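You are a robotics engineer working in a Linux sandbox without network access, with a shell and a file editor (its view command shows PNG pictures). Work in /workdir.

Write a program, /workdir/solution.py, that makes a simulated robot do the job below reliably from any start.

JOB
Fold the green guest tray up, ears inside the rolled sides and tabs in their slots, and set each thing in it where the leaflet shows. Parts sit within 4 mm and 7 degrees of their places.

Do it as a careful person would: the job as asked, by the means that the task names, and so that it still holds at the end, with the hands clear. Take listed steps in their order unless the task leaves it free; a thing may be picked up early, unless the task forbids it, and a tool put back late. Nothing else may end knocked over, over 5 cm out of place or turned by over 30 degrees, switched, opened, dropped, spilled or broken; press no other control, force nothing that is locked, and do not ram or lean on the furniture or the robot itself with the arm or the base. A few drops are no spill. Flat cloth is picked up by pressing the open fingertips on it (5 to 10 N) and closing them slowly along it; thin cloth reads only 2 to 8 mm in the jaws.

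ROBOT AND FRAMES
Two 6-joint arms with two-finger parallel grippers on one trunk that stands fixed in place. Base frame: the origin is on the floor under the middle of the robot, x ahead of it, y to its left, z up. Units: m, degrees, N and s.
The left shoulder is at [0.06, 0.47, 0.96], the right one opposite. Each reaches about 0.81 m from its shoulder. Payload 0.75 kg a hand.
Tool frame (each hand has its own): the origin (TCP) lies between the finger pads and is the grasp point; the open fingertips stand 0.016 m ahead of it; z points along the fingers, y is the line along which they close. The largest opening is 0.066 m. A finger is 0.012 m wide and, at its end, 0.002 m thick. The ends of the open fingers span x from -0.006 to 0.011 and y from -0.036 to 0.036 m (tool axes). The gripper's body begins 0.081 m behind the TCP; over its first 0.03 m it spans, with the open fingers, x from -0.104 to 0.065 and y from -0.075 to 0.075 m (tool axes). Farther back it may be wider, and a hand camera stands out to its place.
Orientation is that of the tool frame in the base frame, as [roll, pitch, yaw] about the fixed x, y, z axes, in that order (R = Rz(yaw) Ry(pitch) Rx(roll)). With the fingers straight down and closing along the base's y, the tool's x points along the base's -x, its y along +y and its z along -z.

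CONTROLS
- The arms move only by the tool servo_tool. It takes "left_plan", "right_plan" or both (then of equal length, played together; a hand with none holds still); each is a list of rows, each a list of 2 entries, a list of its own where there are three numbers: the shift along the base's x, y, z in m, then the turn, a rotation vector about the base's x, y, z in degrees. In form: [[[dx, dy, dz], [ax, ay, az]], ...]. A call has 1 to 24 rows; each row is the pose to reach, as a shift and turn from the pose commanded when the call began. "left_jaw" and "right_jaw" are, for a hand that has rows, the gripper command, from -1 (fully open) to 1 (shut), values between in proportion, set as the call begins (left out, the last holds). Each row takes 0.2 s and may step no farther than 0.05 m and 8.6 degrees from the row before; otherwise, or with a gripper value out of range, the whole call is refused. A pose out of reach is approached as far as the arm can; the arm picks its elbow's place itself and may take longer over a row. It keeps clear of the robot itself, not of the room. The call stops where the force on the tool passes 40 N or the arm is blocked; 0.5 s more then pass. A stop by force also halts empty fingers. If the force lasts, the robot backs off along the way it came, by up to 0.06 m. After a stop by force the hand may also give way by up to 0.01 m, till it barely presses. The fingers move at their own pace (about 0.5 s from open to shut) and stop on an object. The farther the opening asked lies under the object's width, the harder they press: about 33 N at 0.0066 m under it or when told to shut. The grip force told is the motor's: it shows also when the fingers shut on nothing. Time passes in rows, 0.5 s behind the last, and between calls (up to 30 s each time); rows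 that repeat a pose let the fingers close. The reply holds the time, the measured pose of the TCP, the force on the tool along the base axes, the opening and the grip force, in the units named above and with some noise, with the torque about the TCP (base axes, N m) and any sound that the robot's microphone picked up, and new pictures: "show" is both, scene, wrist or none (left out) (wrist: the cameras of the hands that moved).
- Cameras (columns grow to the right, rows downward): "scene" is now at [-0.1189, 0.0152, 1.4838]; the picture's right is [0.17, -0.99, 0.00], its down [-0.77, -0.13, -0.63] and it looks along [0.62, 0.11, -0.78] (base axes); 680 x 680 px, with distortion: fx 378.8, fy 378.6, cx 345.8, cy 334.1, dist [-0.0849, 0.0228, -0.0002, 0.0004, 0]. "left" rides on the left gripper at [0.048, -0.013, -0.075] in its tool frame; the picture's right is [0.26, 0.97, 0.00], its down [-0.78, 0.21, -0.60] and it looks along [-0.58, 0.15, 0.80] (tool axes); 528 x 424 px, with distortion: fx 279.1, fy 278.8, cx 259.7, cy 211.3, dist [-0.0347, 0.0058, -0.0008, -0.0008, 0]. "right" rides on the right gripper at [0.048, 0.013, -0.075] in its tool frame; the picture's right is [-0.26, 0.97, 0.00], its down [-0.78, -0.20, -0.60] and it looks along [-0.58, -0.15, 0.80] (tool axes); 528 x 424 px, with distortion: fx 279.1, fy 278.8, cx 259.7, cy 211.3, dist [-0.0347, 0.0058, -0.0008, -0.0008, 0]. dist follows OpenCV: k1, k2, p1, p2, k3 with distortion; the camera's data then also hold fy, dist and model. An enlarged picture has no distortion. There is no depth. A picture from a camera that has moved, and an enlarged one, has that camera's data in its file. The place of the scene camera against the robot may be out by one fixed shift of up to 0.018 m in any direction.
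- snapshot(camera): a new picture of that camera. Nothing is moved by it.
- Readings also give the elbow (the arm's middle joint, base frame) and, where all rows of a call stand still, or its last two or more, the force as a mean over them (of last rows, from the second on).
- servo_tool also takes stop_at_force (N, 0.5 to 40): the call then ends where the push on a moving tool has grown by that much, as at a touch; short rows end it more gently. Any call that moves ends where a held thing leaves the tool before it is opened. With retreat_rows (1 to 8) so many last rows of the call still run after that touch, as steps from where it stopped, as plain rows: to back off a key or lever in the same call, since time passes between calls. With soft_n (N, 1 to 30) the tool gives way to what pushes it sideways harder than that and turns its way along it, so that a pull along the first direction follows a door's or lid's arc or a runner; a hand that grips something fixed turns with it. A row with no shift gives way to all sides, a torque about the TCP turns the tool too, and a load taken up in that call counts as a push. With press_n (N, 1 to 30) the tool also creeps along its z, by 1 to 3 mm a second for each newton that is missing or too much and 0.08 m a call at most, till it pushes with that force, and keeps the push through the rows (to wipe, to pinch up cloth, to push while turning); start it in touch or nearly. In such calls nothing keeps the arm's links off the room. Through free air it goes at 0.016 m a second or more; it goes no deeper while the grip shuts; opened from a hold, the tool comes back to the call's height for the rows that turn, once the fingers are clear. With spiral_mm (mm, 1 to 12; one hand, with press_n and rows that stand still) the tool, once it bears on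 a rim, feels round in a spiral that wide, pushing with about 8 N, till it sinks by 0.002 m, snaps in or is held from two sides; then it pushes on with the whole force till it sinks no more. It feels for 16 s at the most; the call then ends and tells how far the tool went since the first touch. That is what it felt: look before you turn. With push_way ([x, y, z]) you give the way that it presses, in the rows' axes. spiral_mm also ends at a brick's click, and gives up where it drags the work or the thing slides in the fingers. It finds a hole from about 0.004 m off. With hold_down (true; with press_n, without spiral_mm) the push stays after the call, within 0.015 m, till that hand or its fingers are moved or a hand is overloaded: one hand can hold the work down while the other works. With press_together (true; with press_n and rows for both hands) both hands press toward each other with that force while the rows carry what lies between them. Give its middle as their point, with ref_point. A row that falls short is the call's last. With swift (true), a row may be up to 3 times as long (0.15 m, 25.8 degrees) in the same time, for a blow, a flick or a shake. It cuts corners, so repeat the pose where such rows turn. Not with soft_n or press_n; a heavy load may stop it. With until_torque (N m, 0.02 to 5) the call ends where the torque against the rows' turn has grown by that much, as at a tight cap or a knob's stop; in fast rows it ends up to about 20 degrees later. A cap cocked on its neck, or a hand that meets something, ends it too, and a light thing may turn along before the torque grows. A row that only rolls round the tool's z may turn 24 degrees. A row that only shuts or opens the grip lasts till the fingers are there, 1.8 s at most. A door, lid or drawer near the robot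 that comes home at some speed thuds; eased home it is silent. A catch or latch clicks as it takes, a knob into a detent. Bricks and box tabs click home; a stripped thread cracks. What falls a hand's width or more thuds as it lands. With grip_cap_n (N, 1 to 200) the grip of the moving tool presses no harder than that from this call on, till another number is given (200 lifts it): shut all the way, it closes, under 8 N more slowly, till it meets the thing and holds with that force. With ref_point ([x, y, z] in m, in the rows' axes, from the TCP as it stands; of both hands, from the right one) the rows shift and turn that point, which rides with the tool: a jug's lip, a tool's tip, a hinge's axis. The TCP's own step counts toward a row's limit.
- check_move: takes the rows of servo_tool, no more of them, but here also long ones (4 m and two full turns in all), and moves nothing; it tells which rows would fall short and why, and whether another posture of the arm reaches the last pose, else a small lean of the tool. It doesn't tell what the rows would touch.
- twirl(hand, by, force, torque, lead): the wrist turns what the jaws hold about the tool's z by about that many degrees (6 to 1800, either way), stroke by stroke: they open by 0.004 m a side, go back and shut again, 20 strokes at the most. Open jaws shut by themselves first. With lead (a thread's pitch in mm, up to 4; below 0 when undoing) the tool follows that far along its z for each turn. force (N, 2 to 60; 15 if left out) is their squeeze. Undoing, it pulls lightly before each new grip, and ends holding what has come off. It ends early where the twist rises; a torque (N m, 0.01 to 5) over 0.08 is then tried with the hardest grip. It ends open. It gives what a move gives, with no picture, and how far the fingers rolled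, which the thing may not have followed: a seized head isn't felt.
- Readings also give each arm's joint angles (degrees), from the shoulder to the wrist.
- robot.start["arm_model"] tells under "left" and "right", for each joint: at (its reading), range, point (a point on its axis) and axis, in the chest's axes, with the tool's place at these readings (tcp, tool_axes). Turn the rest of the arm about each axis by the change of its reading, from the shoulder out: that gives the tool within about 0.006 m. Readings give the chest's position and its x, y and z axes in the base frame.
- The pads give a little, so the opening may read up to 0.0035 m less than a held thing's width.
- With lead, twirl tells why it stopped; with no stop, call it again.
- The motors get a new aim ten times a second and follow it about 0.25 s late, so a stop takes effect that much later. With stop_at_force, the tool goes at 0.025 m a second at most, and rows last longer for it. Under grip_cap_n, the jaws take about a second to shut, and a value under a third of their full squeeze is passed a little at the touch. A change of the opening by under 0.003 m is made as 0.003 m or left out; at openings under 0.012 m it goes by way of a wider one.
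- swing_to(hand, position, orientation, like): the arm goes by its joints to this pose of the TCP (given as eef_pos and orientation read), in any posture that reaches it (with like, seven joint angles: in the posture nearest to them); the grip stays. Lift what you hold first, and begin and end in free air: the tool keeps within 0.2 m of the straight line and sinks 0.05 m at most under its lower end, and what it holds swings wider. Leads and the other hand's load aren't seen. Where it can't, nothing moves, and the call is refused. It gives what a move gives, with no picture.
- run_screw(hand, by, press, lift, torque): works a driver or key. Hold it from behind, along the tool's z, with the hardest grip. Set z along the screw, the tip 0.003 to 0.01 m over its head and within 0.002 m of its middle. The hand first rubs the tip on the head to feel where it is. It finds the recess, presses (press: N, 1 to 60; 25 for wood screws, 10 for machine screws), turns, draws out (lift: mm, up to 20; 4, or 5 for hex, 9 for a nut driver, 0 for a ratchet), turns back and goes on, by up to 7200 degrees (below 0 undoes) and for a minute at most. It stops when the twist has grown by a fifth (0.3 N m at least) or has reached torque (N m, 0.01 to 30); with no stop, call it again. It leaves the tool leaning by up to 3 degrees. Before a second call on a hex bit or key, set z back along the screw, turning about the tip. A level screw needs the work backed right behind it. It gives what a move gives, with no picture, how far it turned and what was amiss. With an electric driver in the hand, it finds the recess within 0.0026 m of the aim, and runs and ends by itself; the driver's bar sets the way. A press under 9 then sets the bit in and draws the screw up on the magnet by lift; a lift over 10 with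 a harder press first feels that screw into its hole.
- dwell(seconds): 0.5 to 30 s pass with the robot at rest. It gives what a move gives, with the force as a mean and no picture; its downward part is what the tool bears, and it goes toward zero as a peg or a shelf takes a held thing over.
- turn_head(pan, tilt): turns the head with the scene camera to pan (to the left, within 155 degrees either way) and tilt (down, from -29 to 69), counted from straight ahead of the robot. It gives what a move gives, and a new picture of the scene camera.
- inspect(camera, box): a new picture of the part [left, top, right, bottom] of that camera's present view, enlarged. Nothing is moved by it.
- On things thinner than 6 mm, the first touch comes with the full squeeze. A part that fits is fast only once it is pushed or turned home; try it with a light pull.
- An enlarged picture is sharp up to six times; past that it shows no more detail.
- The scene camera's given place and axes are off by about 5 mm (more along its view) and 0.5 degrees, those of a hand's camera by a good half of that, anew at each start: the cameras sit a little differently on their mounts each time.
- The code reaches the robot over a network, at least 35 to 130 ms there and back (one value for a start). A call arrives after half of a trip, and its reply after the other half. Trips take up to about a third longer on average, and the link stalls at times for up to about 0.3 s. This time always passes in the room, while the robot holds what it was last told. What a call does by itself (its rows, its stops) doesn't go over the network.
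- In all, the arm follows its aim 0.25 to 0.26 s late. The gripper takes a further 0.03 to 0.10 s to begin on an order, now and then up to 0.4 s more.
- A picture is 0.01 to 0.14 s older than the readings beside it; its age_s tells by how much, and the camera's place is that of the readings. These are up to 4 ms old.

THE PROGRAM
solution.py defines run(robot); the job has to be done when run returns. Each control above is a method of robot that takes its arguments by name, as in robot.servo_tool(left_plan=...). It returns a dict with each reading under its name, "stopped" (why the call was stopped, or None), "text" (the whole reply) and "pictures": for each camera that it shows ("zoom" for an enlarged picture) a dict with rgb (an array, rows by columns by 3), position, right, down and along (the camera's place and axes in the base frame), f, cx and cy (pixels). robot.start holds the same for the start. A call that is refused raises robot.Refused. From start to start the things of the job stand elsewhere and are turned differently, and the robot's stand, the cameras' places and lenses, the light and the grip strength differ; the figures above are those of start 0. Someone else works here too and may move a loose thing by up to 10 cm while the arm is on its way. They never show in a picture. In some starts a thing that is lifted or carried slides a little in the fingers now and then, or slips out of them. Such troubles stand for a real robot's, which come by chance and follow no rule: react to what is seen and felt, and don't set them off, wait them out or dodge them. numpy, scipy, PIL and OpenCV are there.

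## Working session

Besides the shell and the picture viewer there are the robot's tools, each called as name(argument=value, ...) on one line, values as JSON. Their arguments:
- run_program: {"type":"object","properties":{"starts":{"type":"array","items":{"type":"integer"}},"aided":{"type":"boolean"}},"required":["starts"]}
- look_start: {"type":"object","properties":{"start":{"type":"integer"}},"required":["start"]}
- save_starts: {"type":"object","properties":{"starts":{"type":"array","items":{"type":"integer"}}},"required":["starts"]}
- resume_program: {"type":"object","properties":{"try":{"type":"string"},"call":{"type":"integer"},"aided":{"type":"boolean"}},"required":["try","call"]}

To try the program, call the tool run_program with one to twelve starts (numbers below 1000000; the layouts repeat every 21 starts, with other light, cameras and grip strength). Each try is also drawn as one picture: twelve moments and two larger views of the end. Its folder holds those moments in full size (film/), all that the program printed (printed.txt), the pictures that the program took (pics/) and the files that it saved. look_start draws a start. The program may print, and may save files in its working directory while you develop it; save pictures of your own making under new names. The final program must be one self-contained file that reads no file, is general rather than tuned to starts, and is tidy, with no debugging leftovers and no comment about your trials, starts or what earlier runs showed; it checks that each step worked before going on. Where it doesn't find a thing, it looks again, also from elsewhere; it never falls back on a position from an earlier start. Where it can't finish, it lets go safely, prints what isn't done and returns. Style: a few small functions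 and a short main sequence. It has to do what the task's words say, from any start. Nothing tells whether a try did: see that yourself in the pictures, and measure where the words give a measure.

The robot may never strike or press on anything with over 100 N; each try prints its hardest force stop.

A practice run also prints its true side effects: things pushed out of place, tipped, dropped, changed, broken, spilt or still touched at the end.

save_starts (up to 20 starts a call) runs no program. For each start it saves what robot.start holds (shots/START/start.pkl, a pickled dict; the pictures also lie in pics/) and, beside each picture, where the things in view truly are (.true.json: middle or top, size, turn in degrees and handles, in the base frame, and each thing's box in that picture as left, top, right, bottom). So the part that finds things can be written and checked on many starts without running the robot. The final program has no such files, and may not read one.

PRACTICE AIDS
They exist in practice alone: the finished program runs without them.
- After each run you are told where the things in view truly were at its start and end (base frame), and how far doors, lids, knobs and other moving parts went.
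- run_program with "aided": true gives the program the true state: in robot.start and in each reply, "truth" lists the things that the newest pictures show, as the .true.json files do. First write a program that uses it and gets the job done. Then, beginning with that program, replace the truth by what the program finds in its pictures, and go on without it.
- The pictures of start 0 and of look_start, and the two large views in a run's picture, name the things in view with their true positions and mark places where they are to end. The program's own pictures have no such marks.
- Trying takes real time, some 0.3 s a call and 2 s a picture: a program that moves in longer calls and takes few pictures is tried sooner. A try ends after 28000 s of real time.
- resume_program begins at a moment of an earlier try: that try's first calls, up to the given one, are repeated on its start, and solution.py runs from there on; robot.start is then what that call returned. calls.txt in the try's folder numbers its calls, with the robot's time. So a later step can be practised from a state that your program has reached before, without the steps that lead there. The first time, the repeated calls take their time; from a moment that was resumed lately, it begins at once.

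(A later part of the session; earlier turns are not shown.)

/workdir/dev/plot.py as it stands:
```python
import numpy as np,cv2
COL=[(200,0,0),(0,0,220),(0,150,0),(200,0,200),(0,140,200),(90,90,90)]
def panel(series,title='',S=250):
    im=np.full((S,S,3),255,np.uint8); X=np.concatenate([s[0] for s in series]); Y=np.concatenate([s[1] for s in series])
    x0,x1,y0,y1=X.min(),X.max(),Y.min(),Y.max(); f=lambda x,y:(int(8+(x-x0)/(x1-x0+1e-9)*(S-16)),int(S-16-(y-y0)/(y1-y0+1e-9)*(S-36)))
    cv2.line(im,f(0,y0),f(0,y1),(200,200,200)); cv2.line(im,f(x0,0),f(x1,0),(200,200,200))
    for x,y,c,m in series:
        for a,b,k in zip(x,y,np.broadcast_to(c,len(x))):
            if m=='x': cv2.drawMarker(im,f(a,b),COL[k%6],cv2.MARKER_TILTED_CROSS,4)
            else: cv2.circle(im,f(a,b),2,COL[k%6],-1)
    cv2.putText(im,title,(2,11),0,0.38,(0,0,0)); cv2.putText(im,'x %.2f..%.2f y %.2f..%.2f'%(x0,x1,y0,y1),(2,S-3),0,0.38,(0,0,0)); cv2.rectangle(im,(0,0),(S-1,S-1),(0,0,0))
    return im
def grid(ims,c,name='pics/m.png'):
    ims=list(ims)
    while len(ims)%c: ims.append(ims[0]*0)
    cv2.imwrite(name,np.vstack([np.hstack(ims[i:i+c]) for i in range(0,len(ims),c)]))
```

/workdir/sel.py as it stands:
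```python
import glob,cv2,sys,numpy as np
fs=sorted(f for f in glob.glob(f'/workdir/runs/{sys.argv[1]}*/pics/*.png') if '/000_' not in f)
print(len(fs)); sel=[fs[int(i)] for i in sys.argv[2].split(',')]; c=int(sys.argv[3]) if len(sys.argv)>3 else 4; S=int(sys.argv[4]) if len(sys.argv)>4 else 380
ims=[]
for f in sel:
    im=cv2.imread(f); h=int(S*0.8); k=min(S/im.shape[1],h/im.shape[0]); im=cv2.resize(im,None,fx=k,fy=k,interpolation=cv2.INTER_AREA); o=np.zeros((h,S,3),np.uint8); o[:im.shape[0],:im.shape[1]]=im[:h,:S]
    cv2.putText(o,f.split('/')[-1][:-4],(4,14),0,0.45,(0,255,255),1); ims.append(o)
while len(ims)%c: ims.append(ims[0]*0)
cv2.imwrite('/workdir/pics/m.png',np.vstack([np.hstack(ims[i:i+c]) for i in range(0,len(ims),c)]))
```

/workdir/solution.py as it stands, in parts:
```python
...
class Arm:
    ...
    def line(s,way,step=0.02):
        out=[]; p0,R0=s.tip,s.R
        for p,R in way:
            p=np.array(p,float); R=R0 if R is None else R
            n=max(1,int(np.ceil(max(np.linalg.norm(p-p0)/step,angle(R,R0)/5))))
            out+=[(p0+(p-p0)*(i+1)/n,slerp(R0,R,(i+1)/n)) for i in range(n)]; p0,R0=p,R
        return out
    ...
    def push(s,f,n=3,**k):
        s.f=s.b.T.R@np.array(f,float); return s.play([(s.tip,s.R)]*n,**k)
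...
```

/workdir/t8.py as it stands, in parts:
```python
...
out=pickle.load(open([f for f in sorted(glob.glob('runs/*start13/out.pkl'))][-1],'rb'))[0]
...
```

View /workdir/start0/pics/000_scene.png

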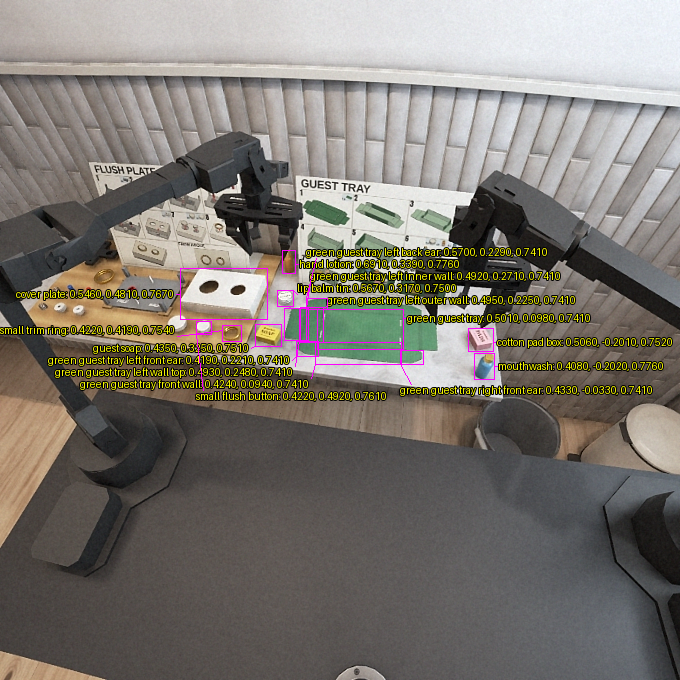

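```bash
cd /workdir && ls shots/13 shots/13/pics && python3 -c "
import json
d=json.load(open('shots/13/pics/'+[f for f in __import__('os').listdir('shots/13/pics') if 'scene.true' in f][0]))
for t in d['things']: print(t)
print([k for k in d])
"; ls runs/037_start13 runs/037_start13/pics | head -50
```

```text
shots/13:
pics
start.pkl

shots/13/pics:
000_left.json
000_left.png
000_left.true.json
000_right.json
000_right.png
000_right.true.json
000_scene.json
000_scene.png
000_scene.true.json
{'name': 'green guest tray', 'centre': [0.446, 0.026, 0.741], 'size': [0.211, 0.112, 0.002], 'yaw': 92.0, 'tilt': 0, 'foot_top_z': [0.74, 0.742], 'box': [327, 377, 401, 414]}
{'name': 'mouthwash', 'centre': [0.43, -0.191, 0.776], 'size': [0.031, 0.031, 0.072], 'yaw': -98.0, 'tilt': 0, 'foot_top_z': [0.74, 0.812], 'box': [433, 390, 449, 412]}
{'name': 'hand lotion', 'centre': [0.634, 0.318, 0.776], 'size': [0.031, 0.031, 0.072], 'yaw': -48.0, 'tilt': 0, 'foot_top_z': [0.74, 0.812], 'box': [284, 336, 291, 345]}
{'name': 'guest soap', 'centre': [0.378, 0.306, 0.751], 'size': [0.054, 0.038, 0.022], 'yaw': -73.0, 'tilt': 0, 'foot_top_z': [0.74, 0.762], 'box': [257, 393, 277, 409]}
{'name': 'cotton pad box', 'centre': [0.346, -0.195, 0.752], 'size': [0.05, 0.042, 0.024], 'yaw': -174.0, 'tilt': 0, 'foot_top_z': [0.74, 0.764], 'box': [433, 420, 454, 442]}
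{'name': 'lip balm tin', 'centre': [0.456, 0.304, 0.75], 'size': [0.043, 0.043, 0.02], 'yaw': -111.0, 'tilt': 0, 'foot_top_z': [0.74, 0.76], 'box': [268, 373, 283, 387]}
{'name': 'green guest tray left back ear', 'centre': [0.374, -0.104, 0.741], 'handles': [[0.379, -0.124, 0.741]], 'moves': 'turns', 'axis': [-1.0, -0.03, 0.0], 'pivot': [0.372, -0.08, 0.741], 'now': 0.0, 'shut_open': [90.0, 0.0], 'box': [400, 415, 419, 427]}
{'name': 'green guest tray right back ear', 'centre': [0.366, 0.151, 0.741], 'handles': [[0.37, 0.171, 0.741]], 'moves': 'turns', 'axis': [1.0, 0.03, 0.0], 'pivot': [0.365, 0.127, 0.741], 'now': 0.0, 'shut_open': [90.0, 0.0], 'box': [308, 407, 328, 420]}
{'name': 'green guest tray left outer wall', 'centre': [0.45, -0.101, 0.741], 'moves': 'turns', 'axis': [-1.0, -0.03, 0.0], 'pivot': [0.449, -0.08, 0.741], 'now': 0.0, 'shut_open': [90.0, 0.0], 'box': [400, 382, 416, 416]}
{'name': 'green guest tray right inner wall', 'centre': [0.44, 0.199, 0.741], 'handles': [[0.44, 0.212, 0.741]], 'moves': 'turns', 'axis': [1.0, 0.03, 0.0], 'pivot': [0.441, 0.178, 0.741], 'now': -0.0, 'shut_open': [90.0, 0.0], 'box': [298, 376, 317, 405]}
{'name': 'green guest tray left wall top', 'centre': [0.451, -0.124, 0.741], 'moves': 'turns', 'axis': [-1.0, -0.03, 0.0], 'pivot': [0.451, -0.122, 0.741], 'now': -0.0, 'shut_open': [90.0, 0.0], 'box': [414, 384, 418, 415]}
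{'name': 'green guest tray right wall top', 'centre': [0.441, 0.176, 0.741], 'moves': 'turns', 'axis': [1.0, 0.03, 0.0], 'pivot': [0.441, 0.174, 0.741], 'now': -0.0, 'shut_open': [90.0, 0.0], 'box': [311, 377, 319, 406]}
{'name': 'green guest tray back wall', 'centre': [0.369, 0.023, 0.741], 'moves': 'turns', 'axis': [-0.03, 1.0, 0.0], 'pivot': [0.39, 0.024, 0.741], 'now': -0.0, 'shut_open': [90.0, 0.0], 'box': [326, 408, 401, 427]}
{'name': 'green guest tray left inner wall', 'centre': [0.451, -0.147, 0.741], 'handles': [[0.452, -0.16, 0.741]], 'moves': 'turns', 'axis': [-1.0, -0.03, 0.0], 'pivot': [0.451, -0.127, 0.741], 'now': -0.0, 'shut_open': [90.0, 0.0], 'box': [415, 385, 432, 416]}
{'name': 'green guest tray right outer wall', 'centre': [0.442, 0.153, 0.741], 'moves': 'turns', 'axis': [1.0, 0.03, 0.0], 'pivot': [0.443, 0.132, 0.741], 'now': 0.0, 'shut_open': [90.0, 0.0], 'box': [313, 376, 332, 408]}
{'name': 'green guest tray right front ear', 'centre': [0.517, 0.156, 0.741], 'handles': [[0.513, 0.175, 0.741]], 'moves': 'turns', 'axis': [1.0, 0.03, 0.0], 'pivot': [0.52, 0.132, 0.741], 'now': 0.0, 'shut_open': [90.0, 0.0], 'box': [317, 367, 335, 377]}
['time_s', 'things']
runs/037_start13:
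calls.txt
film
film.png
pics
printed.txt
solution.py
state.pkl

runs/037_start13/pics:
229_zoom.json
229_zoom.png
234_left.json
234_left.png
236_left.json
236_left.png
239_left.json
239_left.png
242_left.json
242_left.png
245_left.json
245_left.png
248_left.json
248_left.png
251_left.json
251_left.png
255_zoom.json
255_zoom.png
```

```bash
cd /workdir && ls runs/042_start0/pics runs/030_start13/pics && cat runs/037_start13/printed.txt | cut -c1-260 | grep -v "   err" | head -60; python3 sel.py 037 0,1,2,3,4,5,6,7,8 3 480
```

```text
runs/030_start13/pics:
194_zoom.json
194_zoom.png
202_zoom.json
202_zoom.png
206_left.json
206_left.png
208_left.json
208_left.png
211_left.json
211_left.png
214_left.json
214_left.png
218_left.json
218_left.png
221_left.json
221_left.png
223_left.json
223_left.png
225_left.json
225_left.png
227_left.json
227_left.png
229_left.json
229_left.png
231_left.json
231_left.png
233_left.json
233_left.png
236_left.json
236_left.png
240_zoom.json
240_zoom.png

runs/042_start0/pics:
000_left.json
000_left.png
000_right.json
000_right.png
000_scene.json
000_scene.png
001_zoom.json
001_zoom.png
002_zoom.json
002_zoom.png
003_zoom.json
003_zoom.png
004_zoom.json
004_zoom.png
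005_zoom.json
005_zoom.png
006_zoom.json
006_zoom.png
007_zoom.json
007_zoom.png
008_zoom.json
008_zoom.png
    120 tray [0.376, 0.037, 0.741] 93.0 0 lbe=90 lfe=90 liw=12 low=90 lwt=103 rbe=89 rfe=84
 l tip [-3.3 73.3 29.5] err [-3.3 -6.3 -1.8] 0.9 F [ 2.7 -2.1  5.2] op 0.0422 bend 52 D 0.469
    22 tray [0.376, 0.037, 0.741] 93.0 0 lbe=90 lfe=90 liw=30 low=91 lwt=104 rbe=89 rfe=85
 l tip [-5.1 95.7 18.6] err [-5.1 -4.3 -4.2] 0.8 F [-1.6  2.7  4.4] op 0.0362 bend 50 D 0.453
    6 tray [0.376, 0.037, 0.741] 93.0 0 lbe=90 lfe=90 liw=46 low=90 lwt=103 rbe=89 rfe=85
 l tip [-4.9 91.2  4.1] err [-4.9 -7.8 -2.7] 0.8 F [-4.6  6.8  5. ] op 0.032 bend 49 D 0.453
clock: 261.6
left_eef_pos: [0.3659, 0.1279, 0.7605]
left_orientation: [-176.7, -1.0, -175.2]
left_ft_force: [-0.5, -0.1, 0.4]
left_mean force: [5.33, -5.37, -1.74]
left_ft_torque: [-0.07, -0.17, 0.02]
left_opening: 0.0218
left_grip_force: 2.6
left_joint angles: [46.9, 37.5, 0.0, 94.7, 4.0, 45.9, 49. ... joints allow a turn about the tool's z of: [220.0, -120.0]
chest position: [-0.0003, -0.0, 0.9601]
chest axes: [[1.0, 0.0, 0.0001], [0.0, 1.0, 0.0], [-0.0001, 0.0, 1.0]]
head pan, tilt: [7.4, 43.8]
stopped in row 4 (left hand): the held thing left the tool; the commanded pose is now the measured one ['stopped', 'text', 'clock', 'left_eef_pos', 'left_orientation', 'left_ft_force', 'left_mean force', 'left_ft_torque', 'left_opening', 'left_grip_force', 'le
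stopped in row 4 (left hand): the held thing left the tool; the commanded pose is now the measured one []
    22 tray [0.377, 0.037, 0.741] 93.0 0 lbe=90 lfe=90 liw=55 low=90 lwt=102 rbe=90 rfe=85
 l tip [-5.3 95.8  1.6] err [0. 0. 0.] 0.0 F [-0.5 -0.1  0.4] op 0.0218 bend 47 D 0.451
clock: 264.9
left_eef_pos: [0.3711, 0.1289, 0.7624]
left_orientation: [-175.9, -1.3, -175.5]
left_ft_force: [-0.3, -0.2, -0.5]
left_mean force: [-0.8, 1.54, -1.14]
left_ft_torque: [-0.02, -0.1, -0.04]
left_opening: 0.0122
left_grip_force: 0.0
left_joint angles: [46.0, 37.5, 0.0, 94.3, 5.1, 46.0, 47. ... ]
left joints allow a turn about the tool's z of: [220.0, -120.0]
chest position: [-0.0002, -0.0, 0.9601]
chest axes: [[1.0, 0.0, 0.0], [0.0, 1.0, 0.0], [0.0, 0.0, 1.0]]
head pan, tilt: [7.4, 43.8]
stopped in row 2 (left hand): the held thing left the tool; the commanded pose is now the measured one ['stopped', 'text', 'clock', 'left_eef_pos', 'left_orientation', 'left_ft_force', 'left_mean force', 'left_ft_torque', 'left_opening', 'left_grip_force', 'le
stopped in row 2 (left hand): the held thing left the tool; the commanded pose is now the measured one []
    12 tray [0.38, 0.031, 0.741] 91.0 0 lbe=89 lfe=90 liw=94 low=89 lwt=85 rbe=96 rfe=91 row=1
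 l tip [-0.4 96.3  3.4] err [0. 0. 0.] 0.0 F [-0.3 -0.2 -0.5] op 0.0122 bend 47 D 0.453
None []
    0 tray [0.381, 0.027, 0.741] 91.0 0 lbe=90 lfe=90 liw=94 low=89 lwt=87 rbe=98 rfe=94 row=0
 l tip [ 1.3 93.9  3.9] err [ 1.3 -8.6 -2.9] 1.1 F [ 0.8 -1.8  0.9] op 0.0058 bend 47 D 0.448
    free tray [0.382, 0.027, 0.741] 91.0 0 lbe=89 lfe=90 liw=92 low=89 lwt=87 rbe=99 rfe=92 row=1
     tray [0.382, 0.027, 0.741] 91.0 0 bw=84 fw=91 lbe=89 lfe=90 liw=92 low=89 lwt=87 rbe=90 rfe=89 row=1
9
```

View /workdir/pics/m.png

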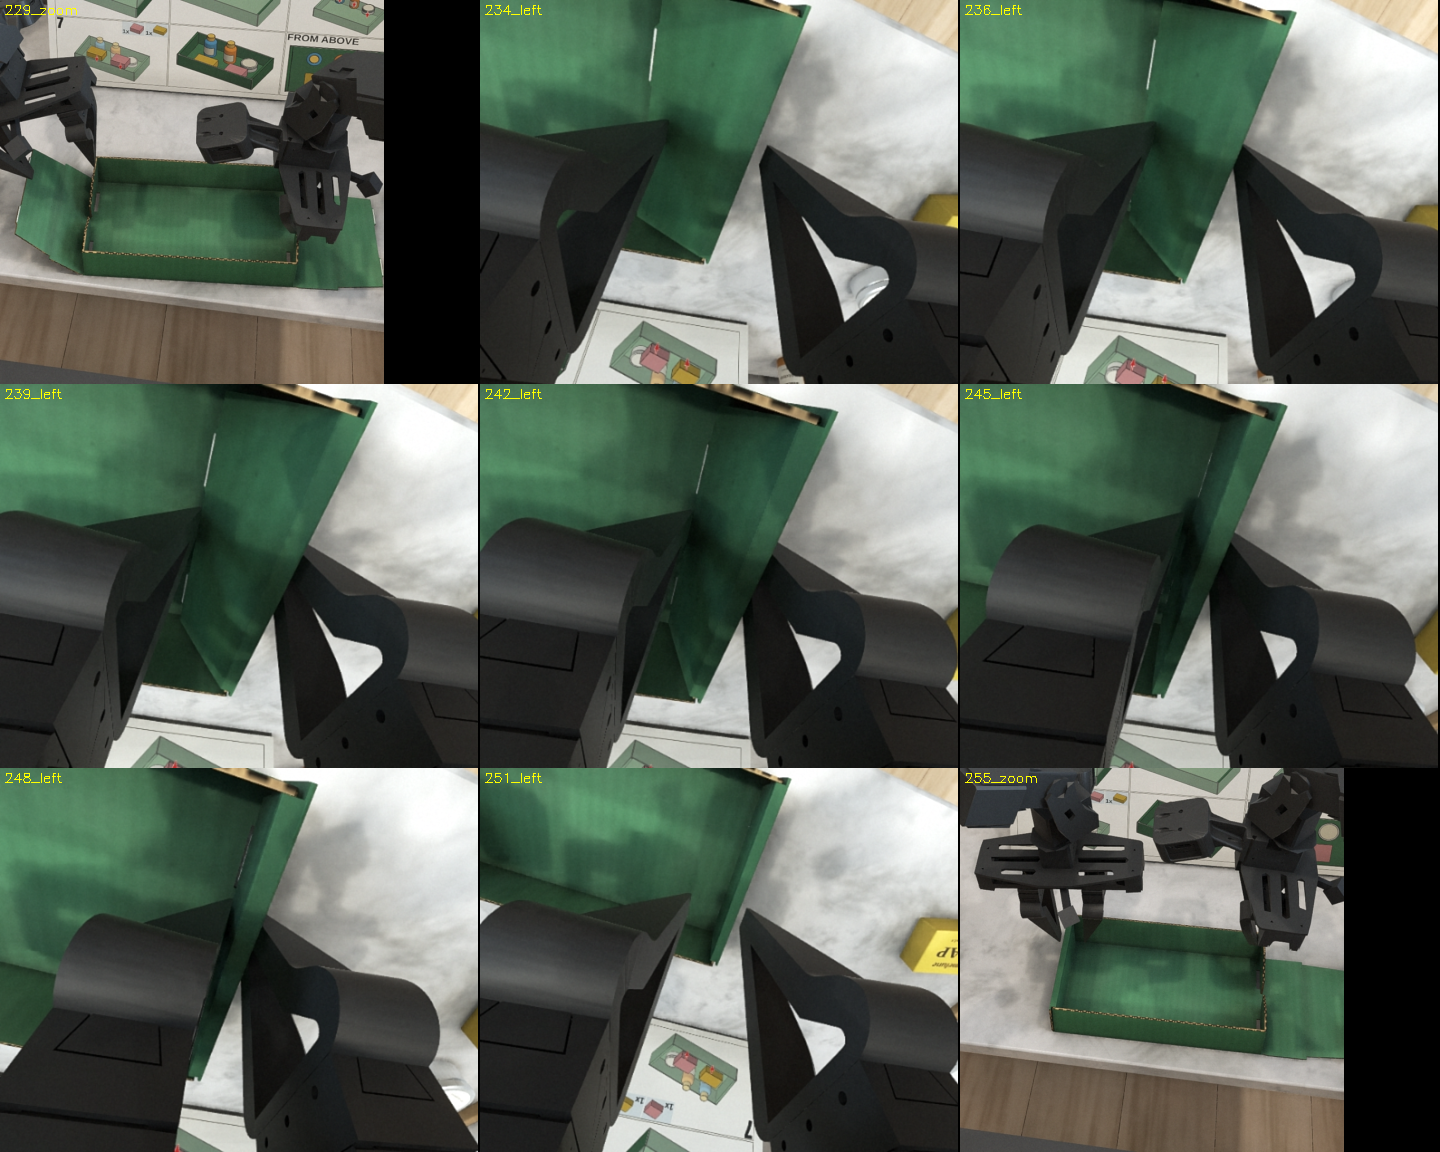

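```bash
cd /workdir && cat pre.py t11.py; python3 -c "
import pickle
d=pickle.load(open('shots/13/start.pkl','rb'))
print([k for k in d]); print(d['arm_model']['left']); print(d['text'][-900:])
"
```

```text
import sys
for f in ('kin','lib','vis'): exec(open(f'/workdir/dev/{f}.py').read())
np.set_printoptions(precision=2, suppress=True, linewidth=170)
exec(open('t10.py').read().split('ims=[]')[0])
D0=pickle.load(open('runs/041_start13/D.pkl','rb')); h='right'; D=D0[3:-4]
qc=np.array([d['qc'] for d in D]); q=np.array([d['q'] for d in D]); tag=np.array([d['tag'] for d in D]); ja=np.array([d['ja'] for d in D])[:,[0,1,3,4,5,6]]
print('ja-q',(ja*[-1,1,1,1,1,1]-q).mean(0),(ja*[-1,1,1,1,1,1]-q).std(0),(ja+q).std(0))
print('hold change ja',np.diff(ja,axis=0)[tag[1:]=='hold'].std(0),'q',np.diff(q,axis=0)[tag[1:]=='hold'].std(0))
Lv=np.array([levers(h,x) for x in q]); sag=np.degrees(Lv@[4.2,2.4,0.08,0]/STIFF); band=np.array([0.16,0.8,0.42,0.23,0.24,0.2])
def res(x):
    e=qc+x+sag
    return (np.clip(q[:-1],e[1:]-band,e[1:]+band)-q[1:]).ravel()
x=least_squares(res,np.zeros(6)).x; print('offset',x,'sag',sag.mean(0),res(x).reshape(-1,6).std(0))
for d in D0[:6]+D0[-34:]:
    if d['tag']!='hold': print(d['tag'],d['n'],d['t'],np.round(d['qc'],1),np.round(d['qc']-d['q'],2),np.round(-jac(h,d['q']).T@d['F'],1))
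['stopped', 'text', 'clock', 'left_eef_pos', 'left_orientation', 'left_ft_force', 'left_ft_torque', 'left_opening', 'left_grip_force', 'left_joint angles', 'left_elbow', 'right_eef_pos', 'right_orientation', 'right_ft_force', 'right_ft_torque', 'right_opening', 'right_grip_force', 'right_joint angles', 'right_elbow', 'chest position', 'chest axes', 'head pan, tilt', 'pictures', 'arm_model']
{'at': [40.94, 9.7, 0.0, 92.68, -0.03, 78.59, 40.72], 'range': [[-175.0, 175.0], [-104.0, 70.0], [0.0, 0.0], [2.0, 178.0], [-175.0, 175.0], [-105.0, 126.0], [-175.0, 175.0]], 'point': [[0.06, 0.47, -0.048], [0.06, 0.47, 0.0], [0.06, 0.47, 0.0], [0.1425, 0.3984, 0.2857], [0.2901, 0.2704, 0.2428], [0.3639, 0.2064, 0.2213], [0.3626, 0.2076, 0.1166]], 'axis': [[0.0, 0.0, -1.0], [0.6553, 0.7554, 0.0], [0.0, 0.0, 0.0], [0.6553, 0.7554, 0.0], [-0.7378, 0.64, 0.2144], [0.6554, 0.7553, 0.0006], [0.0125, -0.0116, 0.9999]], 'slides': [False, False, False, False, False, False, False], 'tcp': [0.3615, 0.2087, 0.0216], 'tool_axes': [[-0.9999, 0.003, 0.0117], [0.0032, 0.9999, 0.0116], [-0.0117, 0.0116, -0.9999]]}
clock: 0.0
left_eef_pos: [0.3613, 0.2085, 0.9817]
left_orientation: [179.3, -0.7, 179.8]
left_ft_force: [0.2, 0.1, -0.2]
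left_ft_torque: [-0.04, 0.01, 0.01]
left_opening: 0.0659
left_grip_force: 0.0
left_joint angles: [40.9, 9.7, 0.0, 92.7, 0.0, 78.6, 40.7]
left_elbow: [0.143, 0.398, 1.2463]
right_eef_pos: [0.3378, -0.0971, 0.9693]
right_orientation: [-179.3, -0.8, -179.9]
right_ft_force: [-0.3, 1.0, 0.0]
right_ft_torque: [0.01, -0.01, 0.01]
right_opening: 0.0659
right_grip_force: 0.1
right_joint angles: [53.2, 23.0, 0.0, 75.4, 0.2, 82.6, 53.0]
right_elbow: [0.1627, -0.3322, 1.2129]
chest position: [-0.0002, -0.0, 0.9601]
chest axes: [[1.0, -0.0004, 0.0], [0.0004, 1.0, 0.0], [0.0, 0.0, 1.0]]
head pan, tilt: [7.4, 43.8]
```

```bash
cd /workdir && python3 sel.py 042 0,1,2,3,4,5,6,7 4 380
```

```text
8
```

View /workdir/pics/m.png

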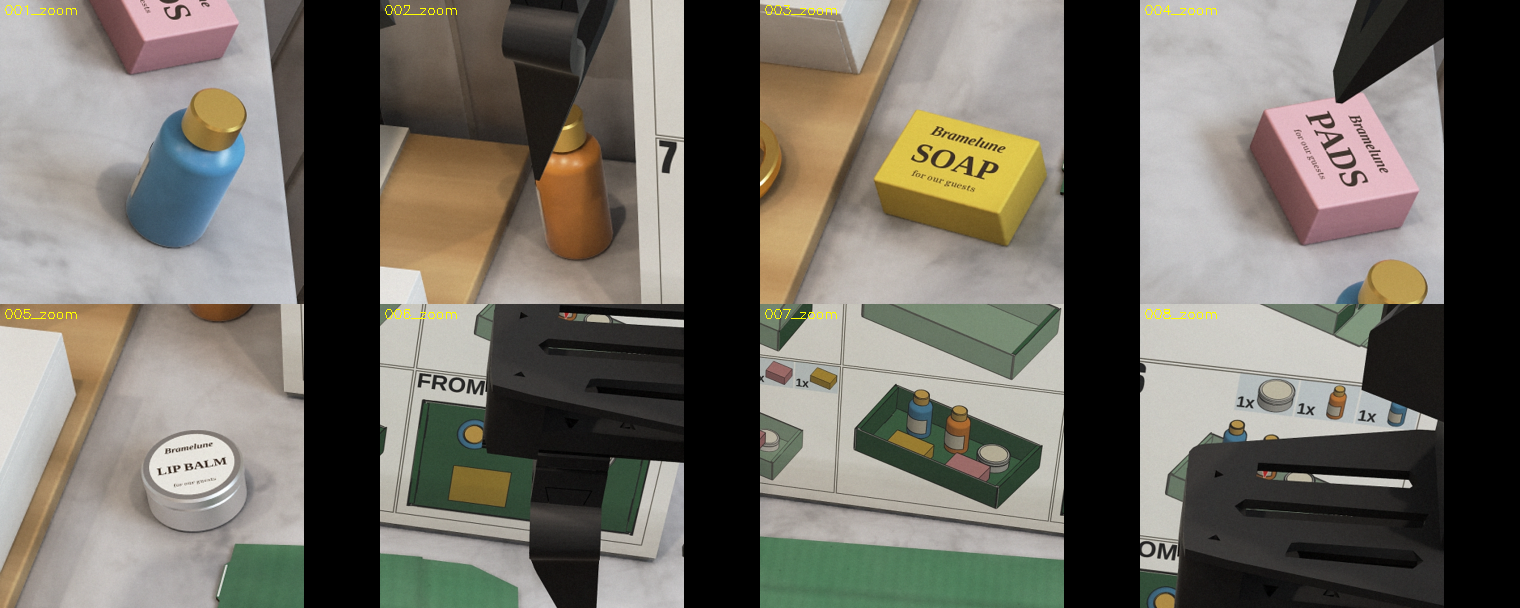

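```bash
cd /workdir && cat t10.py | head -30; cat runs/037_start13/calls.txt | tail -5 | cut -c1-300; python3 -c "
import scipy, cv2, numpy, sys; print(scipy.__version__, cv2.__version__, numpy.__version__, sys.version)"
```

```text
exec(open('dev/kin.py').read()); exec(open('dev/lib.py').read()); exec(open('dev/plot.py').read())
from scipy.optimize import least_squares
def levers(h,q):
    A=Rz(q[0])@Ry(q[1]); B=A@Ry(q[2]-90); C=B@Rx(q[3]); R=C@Ry(q[4])@Rx(q[5])@T0
    g=np.array([0,0,-1.]); ax=[g*0,A[:,1],A[:,1],B[:,0],C[:,1],R[:,2]]
    V=[A[:,2],B[:,0],R[:,2],R[:,0]]   # upper, fore, hand, hand offset
    L=np.array([[np.cross(v,g)@a for v in V] for a in ax]); L[2:,0]=0; L[3:,1]=0
    return L
ims=[]
for st in (13,0,5):
  for h in H:
    D=[d for d in pickle.load(open(f'runs/038_start{st}/D.pkl','rb')) if d['h']==h][2:]
    qc=np.array([d['qc'] for d in D]); q=np.array([d['q'] for d in D]); tag=np.array([d['tag'] for d in D])
    Ji=np.array([np.degrees(np.linalg.inv(jac(h,x))) for x in qc]); Lv=np.array([levers(h,x) for x in q])
    Rs=np.array([fk(h,x)[1] for x in qc]); R0=fk(h,pickle.load(open(f'runs/038_start{st}/D.pkl','rb'))[H.index(h)]['qc'])[1]
    def model(x):
        d=np.c_[np.tile(x[:3]/1000,(len(D),1)),Rs@R0.T@np.radians(x[3:6])]
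        c=qc+np.einsum('nij,nj->ni',Ji,d); sag=np.degrees(Lv@x[6:10]/STIFF); band=x[10:16]
        return c,sag,band
    def res(x):
        c,sag,band=model(x); e=c+sag
        return (np.clip(q[:-1],e[1:]-band,e[1:]+band)-q[1:])
    k=(tag[1:]=='move')|(tag[1:]=='hold')
    sol=least_squares(lambda x:np.r_[res(x)[k].ravel(),x[6:10]*0.01],np.r_[0,0,7,0,0,0,1,1,0.5,0,BAND],loss='soft_l1',f_scale=0.1); x=sol.x
    r=res(x); print(st,h,'off',x[:6].round(1),'mass',x[6:10].round(2),'band',x[10:].round(2),'rms',r[tag[1:]=='move'].std(0).round(2),'hold',r[tag[1:]=='hold'].std(0).round(2))
    c,sag,band=model(x); post=np.cumsum(tag=='far'); mv=np.zeros_like(q)
    for i in range(1,len(D)): mv[i]=q[i]-q[i-1] if tag[i] in('move','far') else mv[i-1]
    K=lambda t,j:(tag==t)&(np.abs(mv[:,j])<8)
    if (st,h) in((13,'left'),(0,'right'),(5,'left')): ims+=[panel([(mv[K(t,j),j],(c+sag-q)[K(t,j),j],post[K(t,j)],m) for t,m in (('move','x'),('hold','o'))],f'{st} {h} j{j} cmd-q vs move') for j in range(6)]
grid(ims,6)
207 270.7 s servo_tool
208 270.9 s snapshot
209 272.1 s servo_tool
210 273.5 s servo_tool
211 273.6 s inspect
1.16.1 4.12.0 2.3.5 3.13.15 (main, Aug  5 2026, 12:25:43) [GCC 15.3.0]
```

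```bash
cd /workdir && python3 -c "
import pickle,json,numpy as np
for s in range(20):
    d=pickle.load(open(f'shots/{s}/start.pkl','rb')); T={t['name']:t for t in json.load(open(f'shots/{s}/pics/000_scene.true.json'))['things']}
    p=d['pictures']['scene']
    f=lambda n:('%4d %4d %4d'%(T[n]['centre'][0]*1000,T[n]['centre'][1]*1000,T[n]['yaw']) if n in T else ' '*14)
    print('%2d'%s,(np.array(d['left_eef_pos'])*1000).astype(int),(np.array(d['right_eef_pos'])*1000).astype(int),'|'.join(f(n) for n in ('green guest tray','lip balm tin','hand lotion','guest soap','mouthwash','cotton pad box')),round(p['f']),p['rgb'].shape[:2])
"
```

```text
 0 [ 420  280 1037] [ 278  -72 1067]  501   98  -87| 567  317  -67| 691  339  162| 435  325  -99| 408 -202  123| 506 -201 -158 379 (680, 680)
 1 [ 415  298 1004] [ 348  -56 1020]  485  152  -77| 487  361 -159| 577  352  -33| 398  375  139| 588 -129 -104| 467 -155 -108 294 (680, 680)
 2 [339  94 991] [ 320 -146 1008]  465  -42  -83| 505  220  -16| 568  231 -153| 426  232    4| 572 -307  107| 477 -285  148 316 (680, 680)
 3 [ 369  194 1031] [ 332 -116 1016]  468   70  -94| 547  316 -134| 380  304 -148| 435  320  -90| 406 -169  -83| 636 -182  111 336 (680, 680)
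 4 [487 349 976] [349 -46 990]  442   91 -104| 473  372 -105| 620  346   85| 356  340 -107| 473 -148 -122| 382 -145  -36 366 (680, 680)
 5 [ 326  135 1031] [ 317 -154 1017]  437  -20  -96| 437  229  -98| 592  191  -15| 354  185  102| 483 -284   -2| 395 -269 -104 345 (680, 680)
 6 [389 147 974] [ 384 -161  966]  401  -31 -100| 272  233  176| 544  204   80| 332  220  -89| 418 -287   80| 313 -269   47 364 (680, 680)
 7 [ 279   73 1064] [ 368 -196 1015]  452  -73 -106| 541  172  -62| 639  179   81| 445  155   37| 544 -305  -22| 453 -351  129 296 (680, 680)
 8 [ 278   79 1072] [ 314 -160 1069]  411   -6 -105| 470  210  -83| 625  231  -54| 387  229 -102| 481 -293 -102| 369 -282   68 353 (680, 680)
 9 [434 278 999] [ 278  -76 1040]  440   57 -100| 515  322  -91| 402  296  113| 619  327  -55| 344 -151  -65| 412 -194  180 295 (680, 680)
10 [433 254 992] [ 384 -161  974]  485    9  -66| 548  260  -78| 710  264  -88| 623  284  167| 537 -220  176| 427 -216  108 389 (680, 680)
11 [ 342  239 1040] [ 286  -29 1051]  390   67  -80| 476  365  -70| 563  372  -59| 344  371   20| 413 -161   72| 311 -146  128 297 (680, 680)
12 [321 720 991] [ 328 -127 1022]  506    7 -107| 508  265  153| 576  253  131| 430  268   90| 478 -241  -27| 398 -233   81 349 (680, 680)
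13 [361 208 981] [337 -97 969]  446   26   92| 456  304 -111| 634  318  -48| 378  306  -73| 430 -191  -98| 346 -195 -174 307 (680, 680)
14 [ 344   74 1007] [ 313 -163 1068]  479  -80 -108| 530  195 -156| 614  209  -52| 441  215   58| 558 -302  148| 414 -302   88 366 (680, 680)
15 [ 281   62 1050] [ 429 -278  973]  431  -68  -96| 608  232  -20| 468  239   24| 389  218 -105| 639 -290  143| 362 -292   79 309 (680, 680)
16 [ 317  153 1018] [ 335 -105 1008]  455   51 -109| 565  280   87| 500  283   15| 359  245  -87| 572 -256  169| 399 -190 -119 317 (680, 680)
17 [396 298 979] [ 279  -74 1060]  443   68  -79| 629  378 -101| 495  374  -94| 349  332  -75| 552 -153 -178| 364 -118   36 375 (680, 680)
18 [381 169 982] [ 369 -194 1018]  481  -22  -91| 653  235   98| 375  244   14| 552  215  -70| 465 -301 -108| 632 -303   19 329 (680, 680)
19 [ 282   58 1054] [ 405 -244 1008]  448 -127  -87| 460  163    5| 636  172  -46| 356  156   94| 637 -348 -114| 430 -360    4 385 (680, 680)
```

```bash
mkdir -p /workdir/src /workdir/h && cd /workdir && cat > src/00_head.py <<'EOF'
"""Fold the green guest tray and set the five things in it.

Lengths are in mm, angles in degrees, forces in N. The axes are those of the base frame,
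with z counted from the table top. Poses are 4 x 4 matrices. A hand's pose is that of the
point between its fingertips.
"""
from dataclasses import dataclass, field, replace
from itertools import groupby, product

import cv2
import numpy as np
from scipy import ndimage
from scipy.optimize import least_squares
from scipy.spatial import cKDTree

TABLE_HEIGHT = 740.0
X, Y, Z = np.eye(3)
ZERO = np.zeros(3)


class Setback(Exception):
    """A step did not go as planned; look again and retry."""


class GiveUp(Exception):
    """The job cannot be finished."""


# ---------------------------------------------------------------- geometry

def cos(angle):
    return np.cos(np.radians(angle))


def sin(angle):
    return np.sin(np.radians(angle))


def wrap(angle, period=360):
    return (angle + period / 2) % period - period / 2


def unit(vectors):
    return vectors / (np.linalg.norm(vectors, axis=-1, keepdims=True) + 1e-12)


def turn(axis, angle=1.0):
    """Rotation matrix for the rotation vector axis * angle."""
    return cv2.Rodrigues(np.radians(np.asarray(axis, float) * angle))[0]


def rotation_vector(rotation):
    return np.degrees(cv2.Rodrigues(np.ascontiguousarray(rotation))[0].ravel())


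def frame(origin=ZERO, axes=np.eye(3)):
    pose = np.eye(4)
    pose[:3, :3], pose[:3, 3] = axes, origin
    return pose


def flat_pose(x, y, yaw, z=0.0):
    return frame([x, y, z], turn(Z, yaw))


def yaw_of(pose):
    return np.degrees(np.arctan2(pose[1, 0], pose[0, 0]))


def nudge(change):
    """Pose for a shift and a rotation vector, given as six numbers."""
    return frame(change[:3], turn(change[3:]))


def swing(point, axis, angle):
    """Pose that turns space about a line."""
    rotation = turn(axis, angle)
    return frame(point - rotation @ point, rotation)


def inverse(pose):
    return frame(-pose[:3, :3].T @ pose[:3, 3], pose[:3, :3].T)


def apply(pose, points):
    return np.asarray(points) @ pose[:3, :3].T + pose[:3, 3]


def difference(start, end):
    """Shift and rotation vector that lead from one pose to another."""
    return end[:3, 3] - start[:3, 3], rotation_vector(end[:3, :3] @ start[:3, :3].T)


def apart(start, end):
    """Distance and angle between two poses."""
    return np.linalg.norm(difference(start, end), axis=1)


def blend(start, end, part):
    shift, rotation = difference(start, end)
    return frame(start[:3, 3] + part * shift, turn(rotation, part) @ start[:3, :3])


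EOF
cat > src/10_arm.py <<'EOF'
# ---------------------------------------------------------------- the arms

SHOULDER = np.array([60.0, 470.0, 960.0 - TABLE_HEIGHT])
UPPER_ARM, FOREARM, WRIST_TO_TIP, TCP_TO_TIP = 305.9, 300.0, 215.7, 16.0
TOOL_IN_WRIST = np.array([[0.0, 0, 1], [0, 1, 0], [-1, 0, 0]])
WIDEST = 66.0
STIFFNESS = np.array([43, 265, 227, 10, 37, 10.4]) * np.pi / 180   # N m per degree
FRICTION = np.array([0.14, 0.107, 0.40, 0.18, 0.18, 0.12])         # degrees that a joint lags
LINK_MOMENTS = np.array([3.95, 2.6, 0.07])                         # N m, with the link level


def chain(side, joints):
    """Joint axes, a point on each, link directions and the hand's pose."""
    upper = turn(Z, joints[0]) @ turn(Y, joints[1])
    fore = upper @ turn(Y, joints[2] - 90)
    rolled = fore @ turn(X, joints[3])
    hand = rolled @ turn(Y, joints[4])
    shoulder = SHOULDER * [1, side, 1]
    elbow = shoulder + UPPER_ARM * upper[:, 2]
    wrist = elbow + FOREARM * fore[:, 0]
    axes = np.array([Z, upper[:, 1], upper[:, 1], fore[:, 0], rolled[:, 1], hand[:, 0]])
    points = np.array([shoulder, shoulder, elbow, wrist, wrist, wrist])
    links = np.array([upper[:, 2], fore[:, 0], hand[:, 0]])
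    pose = frame(wrist + WRIST_TO_TIP * hand[:, 0], hand @ turn(X, joints[5]) @ TOOL_IN_WRIST)
    return axes, points, links, pose


def forward(side, joints):
    return chain(side, joints)[3]


def shoulder_to_wrist(side, pose):
    return pose[:3, 3] - WRIST_TO_TIP * pose[:3, 2] - SHOULDER * [1, side, 1]


def solve(side, pose):
    """Joint angles for a pose, with the elbow up and the wrist bent forward."""
    way = shoulder_to_wrist(side, pose)
    span = min(np.linalg.norm(way), UPPER_ARM + FOREARM - 0.1)
    pan = np.degrees(np.arctan2(way[1], way[0]))
    rise = np.arctan2(way[2], np.hypot(way[0], way[1]))
    rise += np.arccos((UPPER_ARM**2 + span**2 - FOREARM**2) / (2 * UPPER_ARM * span))
    lean = 90 - np.degrees(rise)
    elbow = np.degrees(np.arccos((span**2 - UPPER_ARM**2 - FOREARM**2) / (2 * UPPER_ARM * FOREARM)))
    m = (turn(Z, pan) @ turn(Y, lean + elbow - 90)).T @ pose[:3, :3] @ TOOL_IN_WRIST.T
    wrist = np.arctan2([m[1, 0], np.hypot(m[0, 1], m[0, 2]), m[0, 1]], [-m[2, 0], m[0, 0], m[0, 2]])
    return np.r_[pan, lean, elbow, np.degrees(wrist)]


def sag(side, joints):
    """How far the arm's weight bends each joint."""
    axes, _, links, _ = chain(side, joints)
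    carried = np.array([[1, 1, 1], [1, 1, 1], [0, 1, 1], [0, 0, 1], [0, 0, 1], [0, 0, 1]])
    return (axes @ np.cross(links, -Z).T * carried) @ LINK_MOMENTS / STIFFNESS


def wind_up(side, joints, force):
    """How far past its place each joint has to be aimed for the fingertips to exert a force."""
    axes, points, _, pose = chain(side, joints)
    return (axes * np.cross(pose[:3, 3] - points, force)).sum(1) / 1000 / STIFFNESS


@dataclass
class Step:
    """A pose to move to, the opening to have on the way and the force to exert there."""
    pose: np.ndarray
    jaws: float
    force: np.ndarray = field(default_factory=ZERO.copy)
    pace: float = 20.0
    exact: bool = False

    def moved(self, pose):
        return replace(self, pose=pose @ self.pose, force=pose[:3, :3] @ self.force)


class Hand:
    """One arm, with a model of its soft joints and of the errors of its readings."""

    def __init__(self, name, side, reply):
        self.name, self.side = name, side
        self.offsets = np.zeros(6)
        self.mount_error = np.zeros(6)
        self.read(reply)
        self.resync()
        self.aim, self.force = self.joints, ZERO

    def read(self, reply):
        roll, pitch, yaw = reply[self.name + "_orientation"]
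        tcp = frame(np.array(reply[self.name + "_eef_pos"]) * 1000 - TABLE_HEIGHT * Z,
                    turn(Z, yaw) @ turn(Y, pitch) @ turn(X, roll))
        self.reading = solve(self.side, tcp @ frame(TCP_TO_TIP * Z))
        self.opening = reply[self.name + "_opening"] * 1000

    @property
    def joints(self):
        return self.reading + self.offsets

    @property
    def pose(self):
        return forward(self.side, self.joints)

    def resync(self):
        """Take over the robot's command after it has reset it to the measured pose."""
        self.command = self.tcp(self.reading - sag(self.side, self.joints))
        self.trim = np.zeros(6)

    def tcp(self, reading):
        return forward(self.side, reading) @ frame(-TCP_TO_TIP * Z)

    def targets(self, steps):
        """One pair of joint angles and force for each row on the way through the steps."""
        pose, force, targets = forward(self.side, self.aim), self.force, []
        for step in steps:
            distance, angle = apart(pose, step.pose)
            count = int(np.ceil(max(distance / step.pace, angle / 5,
                                    np.linalg.norm(step.force - force) / 4, 1)))
            for part in np.arange(1, count + 1) / count:
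                targets.append((solve(self.side, blend(pose, step.pose, part)),
                                force + part * (step.force - force)))
            pose, force = step.pose, step.force
        return targets

    def rows(self, targets, moving):
        """Rows for servo_tool, with sag, friction and the wanted force allowed for."""
        start, rows, drive = self.command, [], np.zeros(6)
        before = self.joints + wind_up(self.side, self.joints, self.force)
        for self.aim, self.force in targets:
            wanted = self.aim + wind_up(self.side, self.aim, self.force)
            drive, before = np.clip(drive + (wanted - before) / 0.06, -1, 1) * moving, wanted
            bend = sag(self.side, self.aim)
            lag = FRICTION + [0, 0.66 * abs(bend[1]), 0, 0, 0, 0]
            tcp = self.tcp(wanted - self.offsets - bend + self.trim + drive * lag)
            excess = max(apart(self.command, tcp) / [48, 8.3])
            self.command = tcp if excess < 1 else blend(self.command, tcp, 1 / excess)
            shift, rotation = difference(start, self.command)
            rows.append([list(shift / 1000), list(rotation)])
        return rows


class Rig:
    """The robot: two hands, of which one moves at a time, and the cameras."""

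    def __init__(self, robot):
        self.robot = robot
        self.hands = [Hand("left", 1, robot.start), Hand("right", -1, robot.start)]
        self.scene_error = np.eye(4)
        self.scene_picture = robot.start["pictures"]["scene"]

    def other(self, hand):
        return self.hands[hand is self.hands[0]]

    def call(self, control, **arguments):
        reply = getattr(self.robot, control)(**arguments)
        for hand in self.hands:
            if hand.name + "_eef_pos" in reply:
                hand.read(reply)
        return reply

    def play(self, hand, targets, jaws, loaded=False):
        """Move a hand through the targets while the other one keeps its pose and its push."""
        idle = self.other(hand)
        while targets:
            batch, targets = targets[:24], targets[24:]
            plans = {hand.name + "_plan": hand.rows(batch, True),
                     idle.name + "_plan": idle.rows([(idle.aim, idle.force)] * len(batch), False),
                     hand.name + "_jaw": float(np.clip(1 - 2 * jaws / WIDEST, -1, 1))}
            stopped = self.call("servo_tool", **plans)["stopped"]
            if not stopped:
                continue
            hand.resync()
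            idle.resync()
            if loaded or "held thing" not in stopped:
                hand.aim, hand.force = hand.joints, ZERO
                raise Setback(stopped)
            done = np.argmin([apart(hand.pose, forward(hand.side, aim))[0] for aim, _ in batch])
            targets = batch[min(done + 1, len(batch) - 1):] + targets

    def settle(self, hand, jaws, loaded):
        """Work off what is left of a hand's error in free air."""
        for _ in range(4):
            distance, angle = apart(hand.pose, forward(hand.side, hand.aim))
            if distance < 0.6 and angle < 0.4:
                return
            hand.trim = np.clip(hand.trim + 0.8 * np.clip(hand.aim - hand.joints, -0.6, 0.6), -2, 2)
            self.play(hand, [(hand.aim, hand.force)] * 2, jaws, loaded)

    def follow(self, hand, steps, loaded=False):
        """Move a hand through steps; loaded tells that it carries something."""
        for jaws, run in groupby(steps, lambda step: step.jaws):
            pending = []
            for step in run:
                pending.append(step)
                if step.exact:
                    self.play(hand, hand.targets(pending + [step]), jaws, loaded)
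                    self.settle(hand, jaws, loaded)
                    pending = []
            if pending:
                self.play(hand, hand.targets(pending + pending[-1:]), jaws, loaded)

    def travel(self, hand, step, loaded=False):
        """Swing a hand by its joints to a step, no lower than the straight line there."""
        goal = solve(hand.side, step.pose)
        count = int(np.abs(goal - hand.aim).max() // 10) + 1
        start_height, route = forward(hand.side, hand.aim)[2, 3], []
        for part in np.arange(1, count) / count:
            pose = forward(hand.side, hand.aim + part * (goal - hand.aim))
            pose[2, 3] = max(pose[2, 3], start_height + part * (step.pose[2, 3] - start_height))
            route.append(Step(pose, step.jaws, pace=30))
        self.follow(hand, route + [step], loaded)

    def park(self, hand):
        pose = frame([330, 450 * hand.side, 190], turn(Z, -30 * hand.side) @ turn(Y, 180))
        if apart(hand.pose, pose)[0] > 20:
            self.travel(hand, Step(pose, WIDEST))


EOF
cat > h/harness.py <<'EOF'
import pickle, time
np.set_printoptions(precision=2, suppress=True, linewidth=170)
def strip(r):
    return {k:v for k,v in r.items() if k not in ('text',)}
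EOF
cat > h/collect.py <<'EOF'
def tool_axes(lean, toward, azimuth):
    return turn(np.cross(Z, turn(Z, toward) @ X), lean) @ turn(Z, azimuth + 180) @ turn(Y, 180)
def zoom_at(rig, p, P, size):
    d=(np.array(P)+TABLE_HEIGHT*Z)/1000-p['position']; z=d@p['along']; u=p['cx']+p['f']*(d@p['right'])/z; v=p['cy']+p['f']*(d@p['down'])/z; w=p['f']*size/2000/z
    return rig.call('inspect',camera='scene',box=[int(u-w),int(v-w),int(u+w),int(v+w)])
def run(robot):
    rig=Rig(robot); out={'start':strip(robot.start),'zooms':[],'hand':[]}; t0=time.time()
    for h in rig.hands:
        rig.park(h); print(h.name,'err',h.aim-h.joints)
    r=rig.call('turn_head',pan=0,tilt=52); out['scene']=strip(r); p=r['pictures']['scene']
    T={t['name']:t for t in r['truth']}; c=np.array(T['green guest tray']['centre'])*1000-TABLE_HEIGHT*Z; yaw=wrap(T['green guest tray']['yaw']+90,180)
    for P,s in ((c,480),([c[0]+30,c[1],0],860),([c[0]+20,c[1]+270,0],420),([c[0]+20,c[1]-250,0],420),([c[0]+190,c[1],110],520)):
        out['zooms'].append(strip(zoom_at(rig,p,P,s)))
    tray=flat_pose(c[0],c[1],yaw)
    for h in rig.hands:
        s=h.side
        for x,y,z,lean,toward,az in ((-90,120,120,5,90,180),(-60,170,110,20,90,90),(-20,130,120,30,130,45),(-110,60,120,35,110,150),(-60,100,110,20,60,120),(-70,30,130,40,90,90),(-40,190,150,10,180,135),(-120,150,110,15,20,200),(-30,160,115,25,100,70),(-100,110,140,25,160,170)):
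            pose=tray@frame([x,y*s,z],tool_axes(lean,toward*s,az*s))
            while np.linalg.norm(shoulder_to_wrist(s,pose))>585: pose[:3,3]-=10*unit(shoulder_to_wrist(s,pose)*[1,1,0])
            rig.travel(h,Step(pose,WIDEST)); e0=h.aim-h.joints; d0=apart(h.pose,pose); n=[]
            if s>0 and x in(-90,-60,-20): rig.settle(h,WIDEST,False); print('    settled',apart(h.pose,pose),h.trim)
            print(h.name,np.round(h.aim),e0,d0)
            r=rig.call('snapshot',camera=h.name); out['hand'].append((h.name,h.reading.copy(),strip(r)))
        rig.park(h)
    print('clock',r.get('clock'),time.time()-t0)
    pickle.dump(out,open('out.pkl','wb'))
EOF
cat > build.sh <<'EOF'
#!/bin/bash
# build.sh [dev script]: all of src (without the main part if a dev script is given)
cd /workdir
if [ -z "$1" ]; then cat src/*.py > solution.py; else cat src/*.py h/harness.py h/$1.py > solution.py; fi
python3 -m py_compile solution.py
EOF
chmod +x build.sh; ./build.sh collect; python3 -c "
exec(open('solution.py').read())
rng=np.random.default_rng(0)
for i in range(3):
    q=np.r_[rng.uniform(-60,60),rng.uniform(0,60),rng.uniform(30,120),rng.uniform(-150,150),rng.uniform(20,100),rng.uniform(-150,150)]
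    print(q-solve(1,forward(1,q)), sag(1,q))
print(tool_axes(20,90,90), solve(1,frame([330,450,190],turn(Z,-30)@turn(Y,180))))
"
```

```text
[-0.  0.  0.  0.  0.  0.] [0.   0.66 0.49 0.18 0.06 0.  ]
[-0.  0.  0.  0.  0.  0.] [ 0.    1.07  0.56 -0.26 -0.06 -0.  ]
[0. 0. 0. 0. 0. 0.] [ 0.    0.59  0.65  0.39 -0.01 -0.  ]
[[ 0.    1.   -0.  ]
 [ 0.94 -0.   -0.34]
 [-0.34  0.   -0.94]] [ -4.24  -0.78 114.39  -0.    66.39  25.76]
```

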